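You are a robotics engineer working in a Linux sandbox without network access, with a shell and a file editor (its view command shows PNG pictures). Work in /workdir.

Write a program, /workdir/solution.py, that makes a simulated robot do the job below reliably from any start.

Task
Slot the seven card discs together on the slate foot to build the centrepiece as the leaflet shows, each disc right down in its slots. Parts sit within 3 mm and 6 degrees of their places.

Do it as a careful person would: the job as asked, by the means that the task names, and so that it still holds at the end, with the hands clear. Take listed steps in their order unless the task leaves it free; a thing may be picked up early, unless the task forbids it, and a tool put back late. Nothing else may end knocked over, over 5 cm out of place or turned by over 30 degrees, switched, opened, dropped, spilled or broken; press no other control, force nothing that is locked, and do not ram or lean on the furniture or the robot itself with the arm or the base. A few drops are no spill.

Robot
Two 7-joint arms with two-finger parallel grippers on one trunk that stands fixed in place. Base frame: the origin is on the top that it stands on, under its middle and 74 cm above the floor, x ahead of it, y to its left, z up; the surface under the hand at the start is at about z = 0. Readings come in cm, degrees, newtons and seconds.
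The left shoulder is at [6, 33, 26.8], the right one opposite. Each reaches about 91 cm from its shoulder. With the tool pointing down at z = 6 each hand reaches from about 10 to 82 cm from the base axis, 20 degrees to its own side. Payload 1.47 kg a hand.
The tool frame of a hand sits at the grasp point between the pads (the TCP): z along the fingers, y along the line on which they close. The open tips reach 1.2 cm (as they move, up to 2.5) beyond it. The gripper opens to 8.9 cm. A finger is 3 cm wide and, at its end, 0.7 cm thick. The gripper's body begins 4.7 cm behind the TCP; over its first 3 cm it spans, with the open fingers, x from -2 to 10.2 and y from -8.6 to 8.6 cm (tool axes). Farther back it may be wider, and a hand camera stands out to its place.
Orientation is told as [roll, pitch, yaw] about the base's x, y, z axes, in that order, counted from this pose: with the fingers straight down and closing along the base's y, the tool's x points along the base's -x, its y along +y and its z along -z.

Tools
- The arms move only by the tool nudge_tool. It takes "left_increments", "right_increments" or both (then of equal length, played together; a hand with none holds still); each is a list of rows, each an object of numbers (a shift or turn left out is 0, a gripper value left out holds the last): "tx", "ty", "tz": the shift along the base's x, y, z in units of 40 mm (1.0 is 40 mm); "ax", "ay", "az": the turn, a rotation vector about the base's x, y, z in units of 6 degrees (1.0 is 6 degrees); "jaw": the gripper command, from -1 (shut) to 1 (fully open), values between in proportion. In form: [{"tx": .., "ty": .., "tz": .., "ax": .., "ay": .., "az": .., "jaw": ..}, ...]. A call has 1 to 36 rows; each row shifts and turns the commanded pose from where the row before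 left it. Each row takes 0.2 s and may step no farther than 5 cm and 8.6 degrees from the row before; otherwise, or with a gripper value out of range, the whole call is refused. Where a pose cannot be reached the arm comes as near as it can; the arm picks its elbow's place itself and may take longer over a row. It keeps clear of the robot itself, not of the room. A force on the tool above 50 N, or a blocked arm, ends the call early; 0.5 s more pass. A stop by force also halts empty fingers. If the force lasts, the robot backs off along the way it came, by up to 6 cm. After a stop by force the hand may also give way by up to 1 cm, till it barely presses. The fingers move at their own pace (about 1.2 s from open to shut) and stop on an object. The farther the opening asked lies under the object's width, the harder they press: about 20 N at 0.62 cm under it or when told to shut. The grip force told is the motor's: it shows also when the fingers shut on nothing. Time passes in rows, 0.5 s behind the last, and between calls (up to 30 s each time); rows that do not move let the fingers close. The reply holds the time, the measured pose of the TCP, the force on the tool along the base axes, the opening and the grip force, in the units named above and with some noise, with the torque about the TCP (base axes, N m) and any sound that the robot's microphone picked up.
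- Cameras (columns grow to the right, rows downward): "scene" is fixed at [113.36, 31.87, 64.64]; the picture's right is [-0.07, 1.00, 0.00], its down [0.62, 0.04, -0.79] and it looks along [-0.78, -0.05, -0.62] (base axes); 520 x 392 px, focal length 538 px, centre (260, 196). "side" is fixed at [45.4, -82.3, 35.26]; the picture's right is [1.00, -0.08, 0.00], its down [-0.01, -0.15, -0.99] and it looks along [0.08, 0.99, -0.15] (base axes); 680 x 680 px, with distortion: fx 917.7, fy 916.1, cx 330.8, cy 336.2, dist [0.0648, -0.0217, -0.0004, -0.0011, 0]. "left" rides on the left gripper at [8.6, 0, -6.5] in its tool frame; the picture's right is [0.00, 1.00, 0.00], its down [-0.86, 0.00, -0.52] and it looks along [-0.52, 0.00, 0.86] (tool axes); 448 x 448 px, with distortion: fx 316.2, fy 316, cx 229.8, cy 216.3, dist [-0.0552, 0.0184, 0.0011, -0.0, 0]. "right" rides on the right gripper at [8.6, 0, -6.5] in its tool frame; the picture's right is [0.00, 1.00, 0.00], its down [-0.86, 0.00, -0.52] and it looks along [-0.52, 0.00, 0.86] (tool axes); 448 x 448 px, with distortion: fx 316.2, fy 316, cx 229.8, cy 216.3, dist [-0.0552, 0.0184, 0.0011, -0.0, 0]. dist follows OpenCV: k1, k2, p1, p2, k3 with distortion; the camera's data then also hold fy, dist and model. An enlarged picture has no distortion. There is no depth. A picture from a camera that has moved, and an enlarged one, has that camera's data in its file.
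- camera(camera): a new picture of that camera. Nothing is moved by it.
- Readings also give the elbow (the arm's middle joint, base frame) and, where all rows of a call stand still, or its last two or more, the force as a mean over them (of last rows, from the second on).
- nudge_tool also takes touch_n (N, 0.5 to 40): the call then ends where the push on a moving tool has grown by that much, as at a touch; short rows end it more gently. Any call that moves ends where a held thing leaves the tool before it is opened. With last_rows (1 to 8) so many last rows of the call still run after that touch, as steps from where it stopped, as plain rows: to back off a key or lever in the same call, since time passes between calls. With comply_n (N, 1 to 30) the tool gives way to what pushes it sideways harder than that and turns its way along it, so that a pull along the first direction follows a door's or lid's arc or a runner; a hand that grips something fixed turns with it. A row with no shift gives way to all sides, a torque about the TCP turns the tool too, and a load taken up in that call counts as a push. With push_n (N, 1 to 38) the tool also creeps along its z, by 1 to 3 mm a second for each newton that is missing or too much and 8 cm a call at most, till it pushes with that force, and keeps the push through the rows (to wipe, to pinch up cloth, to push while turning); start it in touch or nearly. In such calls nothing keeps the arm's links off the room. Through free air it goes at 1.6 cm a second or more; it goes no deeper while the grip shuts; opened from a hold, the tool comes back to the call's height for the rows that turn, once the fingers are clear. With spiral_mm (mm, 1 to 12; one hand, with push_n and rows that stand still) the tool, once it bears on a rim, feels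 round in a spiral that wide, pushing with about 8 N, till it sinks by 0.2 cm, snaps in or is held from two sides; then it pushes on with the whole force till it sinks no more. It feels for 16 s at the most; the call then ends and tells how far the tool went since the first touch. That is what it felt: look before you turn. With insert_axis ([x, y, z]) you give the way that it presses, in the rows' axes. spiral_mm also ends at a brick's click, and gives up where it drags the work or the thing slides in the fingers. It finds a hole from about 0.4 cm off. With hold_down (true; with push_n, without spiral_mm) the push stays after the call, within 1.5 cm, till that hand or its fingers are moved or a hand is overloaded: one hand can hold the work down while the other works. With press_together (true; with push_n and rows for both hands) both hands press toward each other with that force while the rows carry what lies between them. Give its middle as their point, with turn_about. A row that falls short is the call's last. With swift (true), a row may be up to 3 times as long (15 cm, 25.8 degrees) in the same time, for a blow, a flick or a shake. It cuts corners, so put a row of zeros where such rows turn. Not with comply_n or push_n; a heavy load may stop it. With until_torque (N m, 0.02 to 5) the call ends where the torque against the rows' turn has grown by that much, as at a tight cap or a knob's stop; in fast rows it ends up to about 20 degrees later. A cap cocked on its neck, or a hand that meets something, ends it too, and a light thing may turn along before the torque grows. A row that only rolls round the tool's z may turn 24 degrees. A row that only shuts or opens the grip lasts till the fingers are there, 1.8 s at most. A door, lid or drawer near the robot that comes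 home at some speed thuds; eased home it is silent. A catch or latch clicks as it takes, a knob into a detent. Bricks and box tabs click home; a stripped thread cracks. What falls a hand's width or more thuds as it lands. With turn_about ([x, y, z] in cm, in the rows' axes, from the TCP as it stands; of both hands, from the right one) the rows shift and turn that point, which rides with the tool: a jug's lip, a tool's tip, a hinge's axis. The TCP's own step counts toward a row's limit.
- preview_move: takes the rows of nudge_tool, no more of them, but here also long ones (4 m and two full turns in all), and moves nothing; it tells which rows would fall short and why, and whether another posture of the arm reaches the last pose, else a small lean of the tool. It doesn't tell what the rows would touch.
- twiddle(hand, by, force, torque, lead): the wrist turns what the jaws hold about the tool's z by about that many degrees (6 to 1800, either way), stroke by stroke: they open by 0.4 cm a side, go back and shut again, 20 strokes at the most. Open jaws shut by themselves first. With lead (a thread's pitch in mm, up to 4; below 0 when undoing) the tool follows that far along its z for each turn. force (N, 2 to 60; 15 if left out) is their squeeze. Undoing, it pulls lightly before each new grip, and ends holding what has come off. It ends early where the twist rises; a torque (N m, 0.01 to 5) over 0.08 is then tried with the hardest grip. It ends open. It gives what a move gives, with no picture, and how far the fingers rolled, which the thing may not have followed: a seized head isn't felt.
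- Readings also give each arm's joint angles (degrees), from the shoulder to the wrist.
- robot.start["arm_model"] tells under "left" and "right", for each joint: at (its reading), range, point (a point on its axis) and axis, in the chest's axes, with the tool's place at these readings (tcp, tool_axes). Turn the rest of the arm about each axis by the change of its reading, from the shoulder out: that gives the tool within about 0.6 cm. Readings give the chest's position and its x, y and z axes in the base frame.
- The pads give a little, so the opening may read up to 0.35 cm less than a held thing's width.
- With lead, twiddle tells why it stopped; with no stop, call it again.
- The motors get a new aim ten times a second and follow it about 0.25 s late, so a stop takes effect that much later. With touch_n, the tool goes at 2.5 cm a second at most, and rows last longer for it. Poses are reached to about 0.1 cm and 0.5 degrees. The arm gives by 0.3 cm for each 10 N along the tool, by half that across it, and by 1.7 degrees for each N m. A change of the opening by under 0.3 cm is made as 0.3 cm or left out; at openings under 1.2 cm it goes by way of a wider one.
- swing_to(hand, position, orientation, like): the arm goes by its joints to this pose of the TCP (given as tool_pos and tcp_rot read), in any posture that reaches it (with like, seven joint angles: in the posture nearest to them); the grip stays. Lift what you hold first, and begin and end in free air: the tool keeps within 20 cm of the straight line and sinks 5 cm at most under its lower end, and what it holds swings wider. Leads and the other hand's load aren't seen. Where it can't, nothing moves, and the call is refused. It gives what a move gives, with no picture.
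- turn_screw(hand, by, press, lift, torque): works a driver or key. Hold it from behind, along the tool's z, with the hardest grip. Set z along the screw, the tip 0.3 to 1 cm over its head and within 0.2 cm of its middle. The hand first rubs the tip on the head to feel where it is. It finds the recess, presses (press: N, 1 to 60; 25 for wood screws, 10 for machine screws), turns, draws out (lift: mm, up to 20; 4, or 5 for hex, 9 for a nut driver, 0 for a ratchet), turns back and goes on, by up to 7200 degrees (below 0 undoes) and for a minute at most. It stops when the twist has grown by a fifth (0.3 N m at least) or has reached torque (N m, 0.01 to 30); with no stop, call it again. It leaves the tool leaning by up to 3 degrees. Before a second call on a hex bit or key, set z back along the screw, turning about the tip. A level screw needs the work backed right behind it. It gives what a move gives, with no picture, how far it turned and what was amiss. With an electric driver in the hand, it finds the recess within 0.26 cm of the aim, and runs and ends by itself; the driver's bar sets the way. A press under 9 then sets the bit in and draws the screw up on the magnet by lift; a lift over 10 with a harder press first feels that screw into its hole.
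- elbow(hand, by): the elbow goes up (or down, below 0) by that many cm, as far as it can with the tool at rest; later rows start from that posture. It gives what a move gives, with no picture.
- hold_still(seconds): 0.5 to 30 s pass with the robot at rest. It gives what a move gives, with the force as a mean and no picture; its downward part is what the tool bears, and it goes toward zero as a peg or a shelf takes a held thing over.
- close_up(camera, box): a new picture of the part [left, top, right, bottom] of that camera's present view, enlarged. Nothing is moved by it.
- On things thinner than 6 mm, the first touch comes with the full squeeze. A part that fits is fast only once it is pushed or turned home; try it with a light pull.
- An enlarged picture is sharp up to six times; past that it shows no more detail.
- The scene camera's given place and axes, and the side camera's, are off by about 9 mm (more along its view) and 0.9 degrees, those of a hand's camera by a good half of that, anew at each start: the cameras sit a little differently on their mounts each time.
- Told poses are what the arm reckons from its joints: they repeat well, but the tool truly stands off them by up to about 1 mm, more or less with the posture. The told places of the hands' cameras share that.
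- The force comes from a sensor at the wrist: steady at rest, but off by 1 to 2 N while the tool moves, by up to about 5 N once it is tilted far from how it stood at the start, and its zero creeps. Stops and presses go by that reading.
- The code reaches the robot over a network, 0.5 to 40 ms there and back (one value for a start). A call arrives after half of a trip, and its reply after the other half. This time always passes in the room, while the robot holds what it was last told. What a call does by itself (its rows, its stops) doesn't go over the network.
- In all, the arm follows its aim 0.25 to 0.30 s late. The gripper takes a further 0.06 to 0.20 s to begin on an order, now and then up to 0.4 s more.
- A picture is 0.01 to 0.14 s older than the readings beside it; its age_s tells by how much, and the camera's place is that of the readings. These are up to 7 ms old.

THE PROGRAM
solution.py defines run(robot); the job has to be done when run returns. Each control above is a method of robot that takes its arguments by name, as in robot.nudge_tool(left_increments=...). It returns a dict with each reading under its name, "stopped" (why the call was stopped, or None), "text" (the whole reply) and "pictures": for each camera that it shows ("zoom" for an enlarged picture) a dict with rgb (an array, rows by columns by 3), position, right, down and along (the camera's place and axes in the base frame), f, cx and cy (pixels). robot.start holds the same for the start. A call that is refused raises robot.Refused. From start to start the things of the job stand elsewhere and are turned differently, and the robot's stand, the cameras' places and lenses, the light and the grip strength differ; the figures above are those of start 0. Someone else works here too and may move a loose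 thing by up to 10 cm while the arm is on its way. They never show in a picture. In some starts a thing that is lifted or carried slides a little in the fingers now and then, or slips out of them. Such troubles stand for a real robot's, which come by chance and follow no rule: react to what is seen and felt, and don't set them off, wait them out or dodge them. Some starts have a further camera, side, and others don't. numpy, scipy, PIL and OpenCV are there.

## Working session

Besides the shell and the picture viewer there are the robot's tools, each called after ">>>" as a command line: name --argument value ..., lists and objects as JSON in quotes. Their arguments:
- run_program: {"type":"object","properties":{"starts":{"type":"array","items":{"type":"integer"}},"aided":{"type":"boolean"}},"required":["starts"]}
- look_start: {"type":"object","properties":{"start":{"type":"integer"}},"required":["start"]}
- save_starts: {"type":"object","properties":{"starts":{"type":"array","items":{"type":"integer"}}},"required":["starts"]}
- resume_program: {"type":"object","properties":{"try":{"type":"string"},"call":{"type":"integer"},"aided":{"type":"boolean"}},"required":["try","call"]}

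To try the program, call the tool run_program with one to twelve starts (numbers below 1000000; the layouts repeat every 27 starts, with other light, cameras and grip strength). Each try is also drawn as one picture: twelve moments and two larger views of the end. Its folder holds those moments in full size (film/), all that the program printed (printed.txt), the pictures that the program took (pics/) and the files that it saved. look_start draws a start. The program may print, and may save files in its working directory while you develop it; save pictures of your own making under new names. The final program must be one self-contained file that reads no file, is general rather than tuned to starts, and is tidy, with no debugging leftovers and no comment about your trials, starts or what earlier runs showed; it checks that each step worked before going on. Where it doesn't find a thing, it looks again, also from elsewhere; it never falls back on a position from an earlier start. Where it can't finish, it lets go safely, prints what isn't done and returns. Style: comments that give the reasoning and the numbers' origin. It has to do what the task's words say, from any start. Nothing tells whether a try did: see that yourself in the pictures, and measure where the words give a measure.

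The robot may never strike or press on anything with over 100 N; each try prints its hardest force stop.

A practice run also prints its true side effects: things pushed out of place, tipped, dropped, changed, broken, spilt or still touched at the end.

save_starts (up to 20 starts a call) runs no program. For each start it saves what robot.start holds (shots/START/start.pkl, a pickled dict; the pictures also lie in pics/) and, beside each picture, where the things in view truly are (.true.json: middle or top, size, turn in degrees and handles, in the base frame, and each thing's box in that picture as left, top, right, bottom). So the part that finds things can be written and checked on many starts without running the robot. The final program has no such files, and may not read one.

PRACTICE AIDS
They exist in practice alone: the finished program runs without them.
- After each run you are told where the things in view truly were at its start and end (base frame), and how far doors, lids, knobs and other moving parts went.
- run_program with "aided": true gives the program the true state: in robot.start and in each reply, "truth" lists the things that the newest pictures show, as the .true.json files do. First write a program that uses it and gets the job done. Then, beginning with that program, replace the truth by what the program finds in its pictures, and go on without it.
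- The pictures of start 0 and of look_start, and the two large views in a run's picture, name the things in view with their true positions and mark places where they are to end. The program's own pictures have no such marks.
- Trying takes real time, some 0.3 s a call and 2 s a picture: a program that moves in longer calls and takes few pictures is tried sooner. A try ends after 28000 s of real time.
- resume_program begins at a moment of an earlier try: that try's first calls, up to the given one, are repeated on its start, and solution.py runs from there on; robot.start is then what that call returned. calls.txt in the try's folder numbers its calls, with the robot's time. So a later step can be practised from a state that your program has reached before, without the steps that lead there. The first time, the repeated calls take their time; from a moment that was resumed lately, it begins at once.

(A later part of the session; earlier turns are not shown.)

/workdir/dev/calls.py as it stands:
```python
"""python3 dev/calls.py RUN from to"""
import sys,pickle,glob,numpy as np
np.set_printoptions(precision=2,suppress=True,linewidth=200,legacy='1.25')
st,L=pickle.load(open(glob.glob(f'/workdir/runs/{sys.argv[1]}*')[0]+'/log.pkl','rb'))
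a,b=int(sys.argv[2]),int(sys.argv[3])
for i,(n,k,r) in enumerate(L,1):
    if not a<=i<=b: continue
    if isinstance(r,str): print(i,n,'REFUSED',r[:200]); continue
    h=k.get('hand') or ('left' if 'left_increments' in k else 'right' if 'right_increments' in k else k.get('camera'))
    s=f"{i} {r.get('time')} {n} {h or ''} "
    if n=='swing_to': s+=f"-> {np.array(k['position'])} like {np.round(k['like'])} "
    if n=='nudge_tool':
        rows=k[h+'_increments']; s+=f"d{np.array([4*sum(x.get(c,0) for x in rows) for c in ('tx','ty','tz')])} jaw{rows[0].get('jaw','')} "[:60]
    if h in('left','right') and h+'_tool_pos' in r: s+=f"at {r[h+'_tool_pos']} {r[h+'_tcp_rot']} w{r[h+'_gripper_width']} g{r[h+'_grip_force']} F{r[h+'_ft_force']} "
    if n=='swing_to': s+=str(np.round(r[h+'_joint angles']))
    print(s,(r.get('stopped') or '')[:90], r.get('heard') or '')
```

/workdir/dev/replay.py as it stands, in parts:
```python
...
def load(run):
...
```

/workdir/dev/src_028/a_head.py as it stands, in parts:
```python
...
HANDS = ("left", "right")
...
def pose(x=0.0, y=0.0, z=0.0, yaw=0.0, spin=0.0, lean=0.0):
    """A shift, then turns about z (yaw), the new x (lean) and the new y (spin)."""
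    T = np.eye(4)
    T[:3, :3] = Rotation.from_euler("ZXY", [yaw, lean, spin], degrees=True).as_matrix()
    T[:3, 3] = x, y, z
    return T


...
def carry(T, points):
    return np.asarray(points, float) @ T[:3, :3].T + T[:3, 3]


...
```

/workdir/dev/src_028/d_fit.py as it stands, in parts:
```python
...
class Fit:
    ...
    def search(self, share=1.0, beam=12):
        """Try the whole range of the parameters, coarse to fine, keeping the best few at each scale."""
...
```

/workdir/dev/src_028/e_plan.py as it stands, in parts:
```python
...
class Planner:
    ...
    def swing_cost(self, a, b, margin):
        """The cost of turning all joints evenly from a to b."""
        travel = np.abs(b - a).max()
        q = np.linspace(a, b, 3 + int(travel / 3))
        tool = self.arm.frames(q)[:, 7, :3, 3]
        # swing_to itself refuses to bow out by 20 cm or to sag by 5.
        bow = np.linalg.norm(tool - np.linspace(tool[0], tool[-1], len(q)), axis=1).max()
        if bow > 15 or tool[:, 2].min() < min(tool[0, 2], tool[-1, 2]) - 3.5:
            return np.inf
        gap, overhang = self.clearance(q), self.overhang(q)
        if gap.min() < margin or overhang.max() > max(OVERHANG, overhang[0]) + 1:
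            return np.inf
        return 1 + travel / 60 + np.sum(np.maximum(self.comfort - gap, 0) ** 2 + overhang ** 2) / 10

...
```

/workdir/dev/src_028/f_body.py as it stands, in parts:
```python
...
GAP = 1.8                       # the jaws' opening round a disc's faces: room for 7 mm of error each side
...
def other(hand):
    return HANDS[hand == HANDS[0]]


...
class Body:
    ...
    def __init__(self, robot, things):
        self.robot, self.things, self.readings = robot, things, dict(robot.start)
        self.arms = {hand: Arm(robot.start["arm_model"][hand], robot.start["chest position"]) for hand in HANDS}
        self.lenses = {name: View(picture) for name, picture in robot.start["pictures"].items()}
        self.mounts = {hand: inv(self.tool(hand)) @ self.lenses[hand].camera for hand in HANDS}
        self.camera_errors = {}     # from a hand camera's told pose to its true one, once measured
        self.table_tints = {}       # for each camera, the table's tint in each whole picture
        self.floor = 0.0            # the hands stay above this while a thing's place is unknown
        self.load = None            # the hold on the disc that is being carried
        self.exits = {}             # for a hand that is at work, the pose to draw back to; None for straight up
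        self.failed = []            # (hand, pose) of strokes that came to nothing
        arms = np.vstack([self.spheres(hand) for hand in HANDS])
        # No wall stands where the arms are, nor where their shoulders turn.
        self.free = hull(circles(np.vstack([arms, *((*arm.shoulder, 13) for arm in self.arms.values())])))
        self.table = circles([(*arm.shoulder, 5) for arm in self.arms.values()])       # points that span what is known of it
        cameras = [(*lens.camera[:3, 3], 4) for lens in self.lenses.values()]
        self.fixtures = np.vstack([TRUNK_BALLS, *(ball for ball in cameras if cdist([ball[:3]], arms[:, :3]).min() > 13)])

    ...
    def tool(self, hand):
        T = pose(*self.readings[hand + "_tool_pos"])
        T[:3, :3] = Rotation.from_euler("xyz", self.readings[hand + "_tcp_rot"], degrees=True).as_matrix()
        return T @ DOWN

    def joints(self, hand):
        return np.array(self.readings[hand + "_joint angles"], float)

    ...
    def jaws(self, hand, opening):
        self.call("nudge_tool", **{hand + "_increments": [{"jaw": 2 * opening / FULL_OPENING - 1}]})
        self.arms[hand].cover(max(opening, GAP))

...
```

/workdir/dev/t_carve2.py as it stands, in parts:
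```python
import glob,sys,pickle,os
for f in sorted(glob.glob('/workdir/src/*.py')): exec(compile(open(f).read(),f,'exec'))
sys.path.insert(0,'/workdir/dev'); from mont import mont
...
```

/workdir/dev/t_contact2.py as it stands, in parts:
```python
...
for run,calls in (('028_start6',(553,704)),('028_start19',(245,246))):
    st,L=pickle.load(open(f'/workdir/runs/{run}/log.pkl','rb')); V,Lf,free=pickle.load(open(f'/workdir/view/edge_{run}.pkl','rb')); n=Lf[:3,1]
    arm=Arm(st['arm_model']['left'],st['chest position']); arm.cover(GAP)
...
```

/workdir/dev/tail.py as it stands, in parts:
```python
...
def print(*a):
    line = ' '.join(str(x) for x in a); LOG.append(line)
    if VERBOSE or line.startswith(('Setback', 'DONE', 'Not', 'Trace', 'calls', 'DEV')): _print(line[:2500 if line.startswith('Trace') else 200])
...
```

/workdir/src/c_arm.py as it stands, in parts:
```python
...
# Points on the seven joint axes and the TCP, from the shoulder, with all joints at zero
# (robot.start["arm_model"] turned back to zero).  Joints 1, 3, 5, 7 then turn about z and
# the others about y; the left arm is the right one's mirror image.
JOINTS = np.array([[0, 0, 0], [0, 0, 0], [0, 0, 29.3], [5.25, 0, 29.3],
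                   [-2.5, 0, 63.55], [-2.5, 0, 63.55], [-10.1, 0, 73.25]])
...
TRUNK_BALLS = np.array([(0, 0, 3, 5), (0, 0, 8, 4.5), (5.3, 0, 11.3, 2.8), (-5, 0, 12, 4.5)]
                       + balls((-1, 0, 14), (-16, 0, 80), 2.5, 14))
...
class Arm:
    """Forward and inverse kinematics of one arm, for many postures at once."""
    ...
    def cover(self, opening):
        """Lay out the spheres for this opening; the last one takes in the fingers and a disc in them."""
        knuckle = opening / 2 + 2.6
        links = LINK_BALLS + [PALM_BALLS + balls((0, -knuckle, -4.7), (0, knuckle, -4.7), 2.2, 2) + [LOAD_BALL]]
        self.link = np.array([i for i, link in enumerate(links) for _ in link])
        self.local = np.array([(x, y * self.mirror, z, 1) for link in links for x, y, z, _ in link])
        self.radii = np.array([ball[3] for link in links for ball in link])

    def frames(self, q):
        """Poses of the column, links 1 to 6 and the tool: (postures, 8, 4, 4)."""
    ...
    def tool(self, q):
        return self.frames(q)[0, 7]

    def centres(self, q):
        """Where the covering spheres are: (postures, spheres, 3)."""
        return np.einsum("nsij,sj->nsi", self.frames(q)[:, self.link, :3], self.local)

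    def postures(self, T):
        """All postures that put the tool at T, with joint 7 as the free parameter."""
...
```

View /workdir/view/room3.jpg

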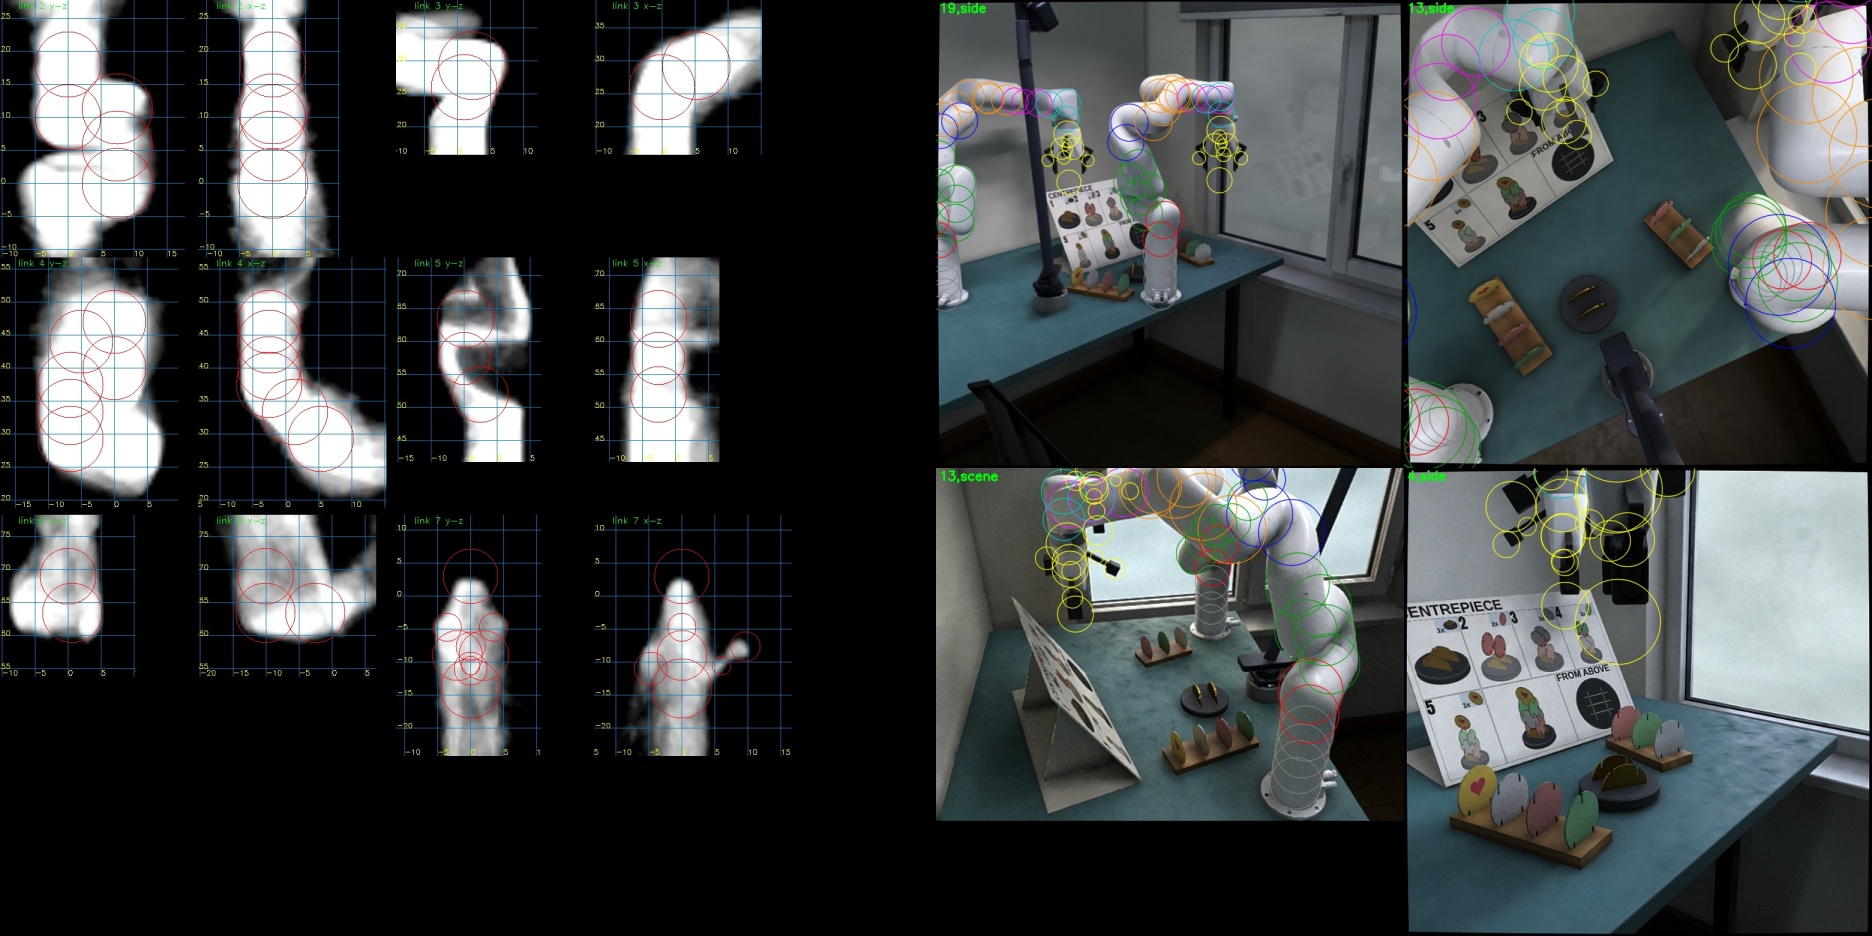

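```bash
cd /workdir && cat > dev/t_elbow.py <<'EOF'
"""straight moves in which the elbow went far, and guard stops, with the model's gaps"""
import sys,pickle,glob,re
for f in sorted(glob.glob('/workdir/src/*.py')): exec(compile(open(f).read(),f,'exec'))
np.set_printoptions(precision=0,suppress=True,linewidth=200,legacy='1.25')
def gaps(A,h,q,qo):
    a,b=A[h],A[other(h)]; c=a.centres(q)[0]; d=b.centres(qo)[0]
    G=cdist(c,d)-np.add.outer(a.radii,b.radii); G[np.minimum.outer(a.link,b.link)==7]=99; G[-1]=99; G[:,-1]=99; G[a.link<2]=99
    i,j=np.unravel_index(G.argmin(),G.shape)
    T=cdist(c,TRUNK_BALLS[:,:3])-np.add.outer(a.radii,TRUNK_BALLS[:,3]); T[-1]=99
    S=cdist(c,c)-np.add.outer(a.radii,a.radii); S[np.subtract.outer(a.link,a.link)<3]=99; k,l=np.unravel_index(S.argmin(),S.shape)
    return f"other {G.min():.1f} ({a.link[i]},{b.link[j]}) trunk {T.min():.1f} ({a.link[T.min(1).argmin()]}) self {S.min():.1f} ({a.link[k]},{a.link[l]})"
for d in sorted(x for p in sys.argv[1:] for x in glob.glob(f'/workdir/runs/{p}*')):
    st,L=pickle.load(open(d+'/log.pkl','rb')); R=dict(st)
    if 'arm_model' not in st: continue
    A={x:Arm(st['arm_model'][x],st['chest position']) for x in HANDS}
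    for x in HANDS: A[x].cover(GAP)
    for i,(n,k,r) in enumerate(L):
        if isinstance(r,str):
            if n=='swing_to' and 'V' in sys.argv: print(d[-12:],i+1,'REFUSED',r[:110],'|',gaps(A,k['hand'],np.array(k['like']),np.array(R[other(k['hand'])+'_joint angles'])))
            continue
        P=dict(R); R.update(r)
        if n!='nudge_tool': continue
        h=list(k)[0].split('_')[0]; q0,q1=np.array(P[h+'_joint angles']),np.array(R[h+'_joint angles']); qo=np.array(R[other(h)+'_joint angles'])
        shift=np.sum([[row.get(a,0) for a in ('tx','ty','tz')] for row in k[h+'_increments']],0)*4
        goal=pose(*shift)@A[h].tool(q0); near=A[h].postures(goal)
        if not len(near): near=q1[None]
        qn=near[np.abs(near-q0).max(1).argmin()]
        e=np.linalg.norm(carry(A[h].frames(qn)[0,3],JOINTS[3])-R[h+'_elbow'])
        m=re.search(r'would meet[^.;/\n]*',r['text'])
        if m or (e>7 and np.linalg.norm(np.subtract(R[h+'_tool_pos'],goal[:3,3]))<99):
            print(d[-12:],i+1,h,'shift',shift,'elbow off',round(e),q0,'->',q1,m and m.group(0)); print('       before',gaps(A,h,q0,qo),'| expected',gaps(A,h,qn,qo),'| after',gaps(A,h,q1,qo))
EOF
python3 dev/t_elbow.py 021 022 025 026 028 | cut -c1-250
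```

```text
s/021_start1 157 left shift [ 0. -0. -7.] elbow off 1 [ 76.  49.   6.  62. -37.  55.  71.] -> [ 77.  53.   4.  64. -39.  49.  75.] would meet the other arm
       before other 2.3 (6,2) trunk 10.3 (3) self 19.7 (4,1) | expected other -1.3 (6,1) trunk 10.3 (3) self 19.7 (4,1) | after other -0.4 (6,1) trunk 9.9 (3) self 19.7 (4,1)
s/021_start1 158 left shift [-0.  0. -2.] elbow off 0 [ 77.  53.   4.  64. -39.  49.  75.] -> [ 77.  53.   4.  64. -39.  49.  75.] would meet the other arm
       before other -0.4 (6,1) trunk 9.9 (3) self 19.7 (4,1) | expected other -1.3 (6,1) trunk 9.7 (3) self 19.7 (4,1) | after other -0.5 (6,1) trunk 9.9 (3) self 19.7 (4,1)
s/021_start1 159 left shift [-0.  0. -1.] elbow off 1 [ 77.  53.   4.  64. -39.  49.  75.] -> [ 77.  53.   4.  64. -39.  49.  75.] would meet the other arm
       before other -0.5 (6,1) trunk 9.9 (3) self 19.7 (4,1) | expected other -1.4 (6,1) trunk 9.7 (3) self 19.7 (4,1) | after other -0.5 (6,1) trunk 9.9 (3) self 19.7 (4,1)
s/021_start1 160 left shift [-0.  0. -1.] elbow off 1 [ 77.  53.   4.  64. -39.  49.  75.] -> [ 77.  53.   4.  64. -39.  49.  75.] would meet the other arm
       before other -0.5 (6,1) trunk 9.9 (3) self 19.7 (4,1) | expected other -1.4 (6,1) trunk 9.7 (3) self 19.7 (4,1) | after other -0.5 (6,1) trunk 9.9 (3) self 19.7 (4,1)
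s/021_start1 161 left shift [-0.  0. -1.] elbow off 1 [ 77.  53.   4.  64. -39.  49.  75.] -> [ 77.  53.   4.  64. -39.  49.  75.] would meet the other arm
       before other -0.5 (6,1) trunk 9.9 (3) self 19.7 (4,1) | expected other -1.4 (6,1) trunk 9.7 (3) self 19.7 (4,1) | after other -0.5 (6,1) trunk 9.9 (3) self 19.7 (4,1)
/022_start15 112 right shift [ 0.  0. 11.] elbow off 8 [ 35. -44. -10. 175. -14.  63. -15.] -> [ 36. -54.  -6. 161. -10.  87. -17.] None
       before other 16.6 (6,7) trunk 19.5 (2) self 6.4 (6,1) | expected other 10.2 (6,7) trunk 19.0 (2) self 6.4 (7,0) | after other 10.3 (6,7) trunk 19.6 (2) self 6.4 (7,0)
/022_start15 210 right shift [ 0.  0. 11.] elbow off 8 [ 51. -83. -29. 175. -29.  88.  -4.] -> [ 57. -76. -19. 156. -19.  99.  -2.] None
       before other 12.2 (6,7) trunk 20.7 (2) self 2.7 (7,1) | expected other 9.6 (6,7) trunk 19.9 (2) self 5.7 (7,1) | after other 9.7 (6,7) trunk 21.3 (2) self 5.1 (7,1)
/028_start19 245 left shift [-18. -10. -10.] elbow off 17 [ 42.   7. -12. 105.  56. 106. 133.] -> [-40.  31.  87. 108.  32.  86. 150.] None
       before other 23.0 (7,6) trunk 19.9 (2) self 15.0 (7,4) | expected other 7.4 (6,7) trunk 11.4 (7) self 17.4 (5,2) | after other 23.0 (7,6) trunk 22.9 (2) self 17.5 (7,4)
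/028_start19 246 left shift [-14.  -8.  -7.] elbow off 11 [-40.  31.  87. 108.  32.  86. 150.] -> [-70.  34. 114. 134.  49.  59. 141.] None
       before other 23.0 (7,6) trunk 22.9 (2) self 17.5 (7,4) | expected other 10.8 (7,6) trunk 15.9 (7) self 11.9 (5,2) | after other 20.8 (7,6) trunk 23.5 (0) self 10.4 (5,2)
/028_start19 248 left shift [2. 1. 1.] elbow off 9 [-70.  34. 114. 134.  49.  59. 141.] -> [-40.  29.  86. 108.  34.  87. 149.] None
       before other 20.8 (7,6) trunk 23.5 (0) self 10.4 (5,2) | expected other 22.7 (7,6) trunk 23.5 (0) self 11.3 (5,2) | after other 23.0 (7,6) trunk 22.9 (2) self 17.4 (7,4)
/028_start25 265 left shift [ 0.  0. -7.] elbow off 3 [78. 34.  2. 78. -2. 67. 16.] -> [78. 34.  2. 80. -2. 65. 16.] would meet the other arm
       before other 0.7 (7,1) trunk 12.8 (3) self 19.3 (7,4) | expected other 1.7 (7,1) trunk 13.8 (3) self 19.8 (4,1) | after other 0.7 (7,1) trunk 12.7 (3) self 19.4 (7,4)
/028_start25 266 left shift [ 0. -0. -6.] elbow off 2 [78. 34.  2. 80. -2. 65. 16.] -> [78. 34.  2. 80. -2. 65. 16.] would meet the other arm
       before other 0.7 (7,1) trunk 12.7 (3) self 19.4 (7,4) | expected other 1.6 (7,1) trunk 13.3 (3) self 19.7 (4,1) | after other 0.7 (7,1) trunk 12.7 (3) self 19.4 (7,4)
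/028_start25 267 left shift [ 0. -0. -6.] elbow off 2 [78. 34.  2. 80. -2. 65. 16.] -> [78. 34.  2. 80. -2. 65. 16.] would meet the other arm
       before other 0.7 (7,1) trunk 12.7 (3) self 19.4 (7,4) | expected other 1.6 (7,1) trunk 13.3 (3) self 19.7 (4,1) | after other 0.7 (7,1) trunk 12.7 (3) self 19.4 (7,4)
/028_start25 268 left shift [-0. -0. -6.] elbow off 2 [78. 34.  2. 80. -2. 65. 16.] -> [78. 34.  2. 80. -2. 65. 16.] would meet the other arm
       before other 0.7 (7,1) trunk 12.7 (3) self 19.4 (7,4) | expected other 1.6 (7,1) trunk 13.3 (3) self 19.7 (4,1) | after other 0.7 (7,1) trunk 12.7 (3) self 19.4 (7,4)
/028_start25 269 left shift [ 0. -0. -6.] elbow off 2 [78. 34.  2. 80. -2. 65. 16.] -> [78. 34.  2. 80. -2. 65. 16.] would meet the other arm
       before other 0.7 (7,1) trunk 12.7 (3) self 19.4 (7,4) | expected other 1.6 (7,1) trunk 13.3 (3) self 19.7 (4,1) | after other 0.7 (7,1) trunk 12.7 (3) self 19.4 (7,4)
/028_start25 270 left shift [0. 0. 3.] elbow off 1 [78. 34.  2. 80. -2. 65. 16.] -> [78. 33.  2. 78. -2. 68. 16.] would meet the other arm
       before other 0.7 (7,1) trunk 12.7 (3) self 19.4 (7,4) | expected other 0.9 (7,1) trunk 12.5 (3) self 19.1 (7,4) | after other 0.8 (7,1) trunk 12.9 (3) self 19.2 (7,4)
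/028_start25 276 left shift [ 0. -0. -5.] elbow off 2 [78. 34.  2. 79. -2. 66. 16.] -> [77. 34.  2. 80. -2. 65. 16.] would meet the other arm
       before other 0.7 (7,1) trunk 12.9 (3) self 19.3 (7,4) | expected other 1.8 (7,1) trunk 13.3 (3) self 19.7 (7,4) | after other 0.8 (7,1) trunk 12.8 (3) self 19.4 (7,4)
/028_start25 277 left shift [-0. -0. -4.] elbow off 2 [77. 34.  2. 80. -2. 65. 16.] -> [77. 34.  2. 80. -2. 65. 16.] would meet the other arm
       before other 0.8 (7,1) trunk 12.8 (3) self 19.4 (7,4) | expected other 1.8 (7,1) trunk 13.2 (3) self 19.7 (7,4) | after other 0.8 (7,1) trunk 12.8 (3) self 19.4 (7,4)
/028_start25 278 left shift [ 0. -0. -4.] elbow off 1 [77. 34.  2. 80. -2. 65. 16.] -> [77. 34.  2. 80. -2. 65. 16.] would meet the other arm
       before other 0.8 (7,1) trunk 12.8 (3) self 19.4 (7,4) | expected other 1.8 (7,1) trunk 13.1 (3) self 19.7 (7,4) | after other 0.8 (7,1) trunk 12.8 (3) self 19.4 (7,4)
/028_start25 279 left shift [ 0. -0. -4.] elbow off 1 [77. 34.  2. 80. -2. 65. 16.] -> [77. 34.  2. 80. -2. 65. 16.] would meet the other arm
       before other 0.8 (7,1) trunk 12.8 (3) self 19.4 (7,4) | expected other 1.8 (7,1) trunk 13.1 (3) self 19.7 (7,4) | after other 0.8 (7,1) trunk 12.8 (3) self 19.4 (7,4)
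/028_start25 280 left shift [ 0. -0. -4.] elbow off 2 [77. 34.  2. 80. -2. 65. 16.] -> [77. 34.  2. 80. -2. 65. 16.] would meet the other arm
       before other 0.8 (7,1) trunk 12.8 (3) self 19.4 (7,4) | expected other 1.8 (7,1) trunk 13.2 (3) self 19.7 (7,4) | after other 0.8 (7,1) trunk 12.8 (3) self 19.4 (7,4)
/028_start25 281 left shift [0. 0. 3.] elbow off 1 [77. 34.  2. 80. -2. 65. 16.] -> [77. 34.  3. 77. -2. 68. 16.] would meet the other arm
       before other 0.8 (7,1) trunk 12.8 (3) self 19.4 (7,4) | expected other 1.0 (7,1) trunk 12.5 (3) self 19.1 (7,4) | after other 0.9 (7,1) trunk 13.0 (3) self 19.2 (7,4)
s/028_start6 796 left shift [ 0.  0. 16.] elbow off 8 [ -8.  -1.   2. 160. -89.   5. -78.] -> [  16.  -40.  -10.  162.  -24.   40. -135.] None
       before other 46.7 (2,1) trunk 19.8 (2) self 13.3 (5,2) | expected other 48.1 (2,1) trunk 19.6 (2) self 12.5 (5,2) | after other 46.8 (2,1) trunk 19.0 (2) self 11.3 (5,2)
```

```bash
cd /workdir && python3 dev/calls.py 028_start19 232 250 | cut -c1-260; python3 - <<'EOF'
import pickle
st,L=pickle.load(open('/workdir/runs/028_start19/log.pkl','rb'))
print(L[244][1]['left_increments'][0],len(L[244][1]['left_increments'])); print(L[244][2]['text'])
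for i in range(236,245):
    n,k,r=L[i]
    if n=='swing_to': print(i+1,k['hand'],[round(x,1) for x in k['position']],[round(x) for x in k['like']], r if isinstance(r,str) else (r[k['hand']+'_tool_pos'],r[k['hand']+'_joint angles']))
EOF
grep -n -B3 -A8 "meeting" runs/028_start19/full.txt | sed -n 1,60p | cut -c1-160
```

```text
232 318.5 nudge_tool right d[0 0 0] jaw0.5056179775280898 at [31.81, -49.97, 2.23] [-2.2, 2.3, -154.5] w6.96 g17.2 F[-0.3, 0.3, 0.8]   
233 320.6 nudge_tool right d[0. 0. 2.] jaw at [31.89, -49.99, 4.21] [-2.1, 2.4, -154.5] w6.96 g13.6 F[-0.3, 0.1, -0.3]   
234 322.1 nudge_tool right d[0. 0. 8.] jaw at [31.84, -49.94, 12.23] [-2.2, 2.4, -154.5] w6.96 g15.9 F[-0.1, 0.0, -0.3]   
235 323.2 hold_still    
236 None close_up right   
237 326.2 nudge_tool left d[0 0 0] jaw-0.4606741573033708 at [27.87, -4.87, 42.42] [0.2, -0.1, 119.9] w2.4 g0.0 F[0.6, 0.6, 0.2]   
238 327.5 swing_to left -> [36.91  2.09 42.46] like [45. -5.  0. 90.  0. 95.  0.] at [36.9, 2.11, 42.44] [0.2, -0.1, 135.1] w2.4 g0.2 F[0.6, 0.9, 0.3] [53. -5. -8. 90. -0. 95.  0.]  
239 330.0 swing_to right -> [ 40.92 -31.59  33.07] like [ 11. -28.   0. 128. -14.  78. -80.] at [40.94, -31.69, 33.07] [3.7, -13.3, -86.6] w6.96 g16.5 F[-0.3, 0.1, 0.0] [ 11. -28.  -0. 128. -14.  78. -80.]  
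240 332.6 swing_to right -> [ 16.26 -11.51  30.18] like [108. -61.  -0. 158. -42.  90. -98.] at [16.22, -11.57, 30.17] [-14.7, -39.8, 33.5] w6.96 g16.0 F[0.5, 0.6, -0.3] [106. -62.   1. 158. -41.  89. -99.]  
241 336.2 swing_to left -> [28.72 -4.98 39.25] like [ 35.   6.  -5. 100.  56. 109. 138.] at [28.73, -4.98, 39.21] [-64.2, -11.9, -65.9] w2.4 g0.1 F[0.8, -0.1, 0.4] [ 42.   6. -12. 100.  57. 109. 137.]  
242 337.1 swing_to left -> [28.56 -4.82 35.69] like [ 37.   7.  -7. 104.  55. 106. 134.] at [28.57, -4.84, 35.65] [-64.3, -11.7, -65.9] w2.4 g0.0 F[0.6, 0.0, 0.5] [ 42.   7. -12. 105.  56. 106. 133.]  
243 338.1 hold_still    
244 None close_up right   
245 340.9 nudge_tool left d[-18.34 -10.03  -9.61] jaw at [28.63, -4.85, 35.49] [-63.7, -11.5, -65.9] w2.4 g0.2 F[0.4, 0.1, 0.4]  stopped in row 1 (left hand): the arm was blocked (forearm on something outside); the comm 
246 342.7 nudge_tool left d[-14.04  -7.73  -7.04] jaw at [26.65, -5.96, 34.38] [-70.7, -20.5, -43.7] w2.4 g0.1 F[0.9, 0.0, -0.2]  stopped in row 6 (left hand): the arm was blocked (forearm on something outside); the comm 
247 343.5 nudge_tool right d[-0.01  0.02  0.  ] jaw at [16.24, -11.6, 30.17] [-14.7, -39.8, 33.4] w6.96 g16.6 F[0.3, 0.5, -0.4]   
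248 344.9 nudge_tool left d[1.93 1.13 1.27] jaw at [28.59, -4.84, 35.72] [-64.3, -11.9, -65.8] w2.4 g0.1 F[0.3, 0.3, 0.3]   
249 345.9 hold_still    
250 None close_up right   
{'tx': -0.1528486549638041, 'ty': -0.08355152188502821, 'tz': -0.0800924945721604, 'ax': -0.47794888930270873, 'ay': 0.017601334674157327, 'az': 0.8653704376905872} 30
time: 340.9
left_tool_pos: [28.63, -4.85, 35.49]
left_tcp_rot: [-63.7, -11.5, -65.9]
left_ft_force: [0.4, 0.1, 0.4]
left_moment: [0.01, 0.0, -0.02]
left_gripper_width: 2.4
left_grip_force: 0.2
left_joint angles: [-40.1, 30.6, 86.9, 107.9, 32.2, 85.8, 150.4]
left_elbow: [21.01, 38.8, 51.92]
right_tool_pos: [16.26, -11.58, 30.17]
right_tcp_rot: [-14.7, -39.8, 33.4]
right_ft_force: [0.3, 0.5, -0.2]
right_moment: [-0.06, 0.03, -0.04]
right_gripper_width: 6.96
right_grip_force: 16.5
right_joint angles: [106.0, -61.7, 1.2, 158.0, -40.8, 88.8, -98.7]
right_elbow: [12.31, -55.4, 45.3]
left joints allow a turn about the tool's z of: [360.0, -30.0]
the left forearm leant on something, up to 25 N
chest position: [-0.01, 0.01, 26.8]
chest axes: [[1.0, 0.0, 0.0], [0.0, 1.0, 0.0], [0.0, 0.0, 1.0]]
head pan, tilt: [-47.4, 62.2]
stops so far: 1
stopped in row 1 (left hand): the arm was blocked (forearm on something outside); the commanded pose is now the measured one
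238 left [36.9, 2.1, 42.5] [45, -5, 0, 90, 0, 95, 0] ([36.9, 2.11, 42.44], [53.1, -5.1, -7.7, 90.1, -0.5, 95.0, 0.5])
239 right [40.9, -31.6, 33.1] [11, -28, 0, 128, -14, 78, -80] ([40.94, -31.69, 33.07], [11.2, -27.7, -0.1, 127.7, -14.0, 78.4, -80.1])
240 right [16.3, -11.5, 30.2] [108, -61, 0, 158, -42, 90, -98] ([16.22, -11.57, 30.17], [106.1, -61.6, 1.1, 158.0, -40.7, 88.8, -98.7])
241 left [28.7, -5.0, 39.3] [35, 6, -5, 100, 56, 109, 138] ([28.73, -4.98, 39.21], [41.9, 6.2, -12.4, 100.4, 56.6, 109.1, 137.3])
242 left [28.6, -4.8, 35.7] [37, 7, -7, 104, 55, 106, 134] ([28.57, -4.84, 35.65], [41.9, 7.0, -12.0, 104.6, 55.5, 106.2, 133.3])
131-[61] measure [ 31.82 -49.92   1.2 ] [122.8  -7.3  72.3] support [0.85, 0.93] 676 [ 0.    0.01 -0.07 -0.24 -0.02  0.02]
132-   spins [(180, 259), (0, 259), (89, 59), (-91, 59)]
133-[62] in fingers [-0.04 -0.02  1.05] [ 88.5  -1.2 -74.9] support [0.92] 305 
134:   meeting 44.6 6 3.6 230 21
135-   spins [(178, 278), (-2, 278), (-93, 88), (87, 88)]
136-[63] in fingers [-0.03  0.03  0.77] [ 75.  163.9 -74.4] support [0.95] 308 
137-Setback: the left hand touched something on its way
138-DEV at call 246 342.7
139-   spins [(0, 267), (-180, 267), (89, 75), (-91, 69)]
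140-[64] in fingers [-0.02  0.04  0.77] [ 75.1 164.1 -74.4] support [0.93] 311 
141:   meeting 28.7 6 3.6 222 24
142-   spins [(0, 278), (180, 278), (89, 66), (-91, 66)]
143-[65] in fingers [ 0.06 -0.03  0.79] [ 75.5 164.4 -74.2] support [0.95] 306 
144-[66] in fingers [-0.03 -0.01  2.72] [180.  178.2   0. ] support [0.96] 131 
145-[67] locate foot [ 23.5  -26.43   0.08] [169.3   0.    0. ] support [0.88] 938 
146-   mouths [-2.    0.   -1.06  1.99 -0.01 -1.06] held [-0.03 -0.01  2.72] -178.2
147-[68] in fingers [-0.03 -0.04  2.72] [180.  178.2   0. ] support [0.83] 88 
148-[69] locate foot [ 23.51 -26.39   0.05] [169.3   0.    0. ] support [0.86] 704 
149-   mouths [-2.02  0.01 -1.08  1.99  0.01 -1.07] held [-0.03 -0.04  2.72] -178.2
--
204-[93] measure [  4.93 -23.84   3.76] [156.3   7.8 -50.5] support [0.9, 0.97] 576 [-0.04  0.07 -0.1  -0.96 -0.2  -0.08]
205-   spins [(0, 254), (-8, 83), (136, 81), (10, 80)]
206-[94] in fingers [0.06 0.01 1.4 ] [92.9 12.1 75.9] support [0.96] 274 
207:   meeting 40.6 7 8.2 228 25
208-   REFUSED swing_to it found no way there; nothing moved
209-   spins [(0, 232), (136, 61), (-91, 55), (-136, 47)]
210-[95] in fingers [ 0.06 -0.02  1.38] [92.6 12.4 76.1] support [0.92] 274 
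211-   swing off 404 [ 43.  -2. -21.  72.  62. 128. -74.] [-13.  -0.  13.   0.   0.   0.  -0.]
212-[96] in fingers [0.03 0.   2.65] [-180. -179.    0.] support [1.0] 70 
213-[97] locate foot [ 23.52 -26.31   0.06] [169.3   0.    0. ] support [0.94] 970 
214-   mouths [-2.   -0.02 -1.05  1.99  0.01 -1.06] held [0.03 0.   2.65] 179.0
215-[98] in fingers [ 0.03 -0.01  2.65] [-180. -179.    0.] support [0.94] 70 
--
267-[117] measure [ 17.31 -13.19   0.98] [-115.7   85.    76.1] support [1.0, 0.96] 506 [ 0.01 -0.04 -0.02 -0.05  0.07  0.04]
268-   spins [(0, 175), (-8, 84), (8, 92), (-91, 62)]
269-[118] in fingers [ 0.01 -0.06  1.3 ] [-92.2 -76.9 -75.6] support [0.85] 249 
270:   meeting 52.9 2 27.2 285 34
271-   spins [(0, 218), (-8, 120), (91, 106), (-92, 88)]
272-[119] in fingers [ 0.03 -0.06  1.32] [-92.1 -77.  -75.8] support [0.94] 250 
273-[120] in fingers [-0.   -0.03  4.39] [  -0.  -149.8    0. ] support [0.97] 68 
274-[121] locate foot [ 23.53 -26.33  -0.  ] [168.9   0.    0. ] support [0.9] 470 
275-   mouths [-2.01  0.   -0.81  1.99 -0.01 -0.83] held [-0.   -0.03  4.39] -149.8
276-[122] in fingers [-0.   -0.04  4.39] [  -0.  -149.8    0. ] support [0.97] 68 
277-[123] locate foot [ 23.52 -26.29  -0.01] [168.9   0.    0. ] support [0.91] 372 
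278-   mouths [-2.02  0.   -0.81  1.99 -0.   -0.83] held [-0.   -0.04  4.39] -149.8
```

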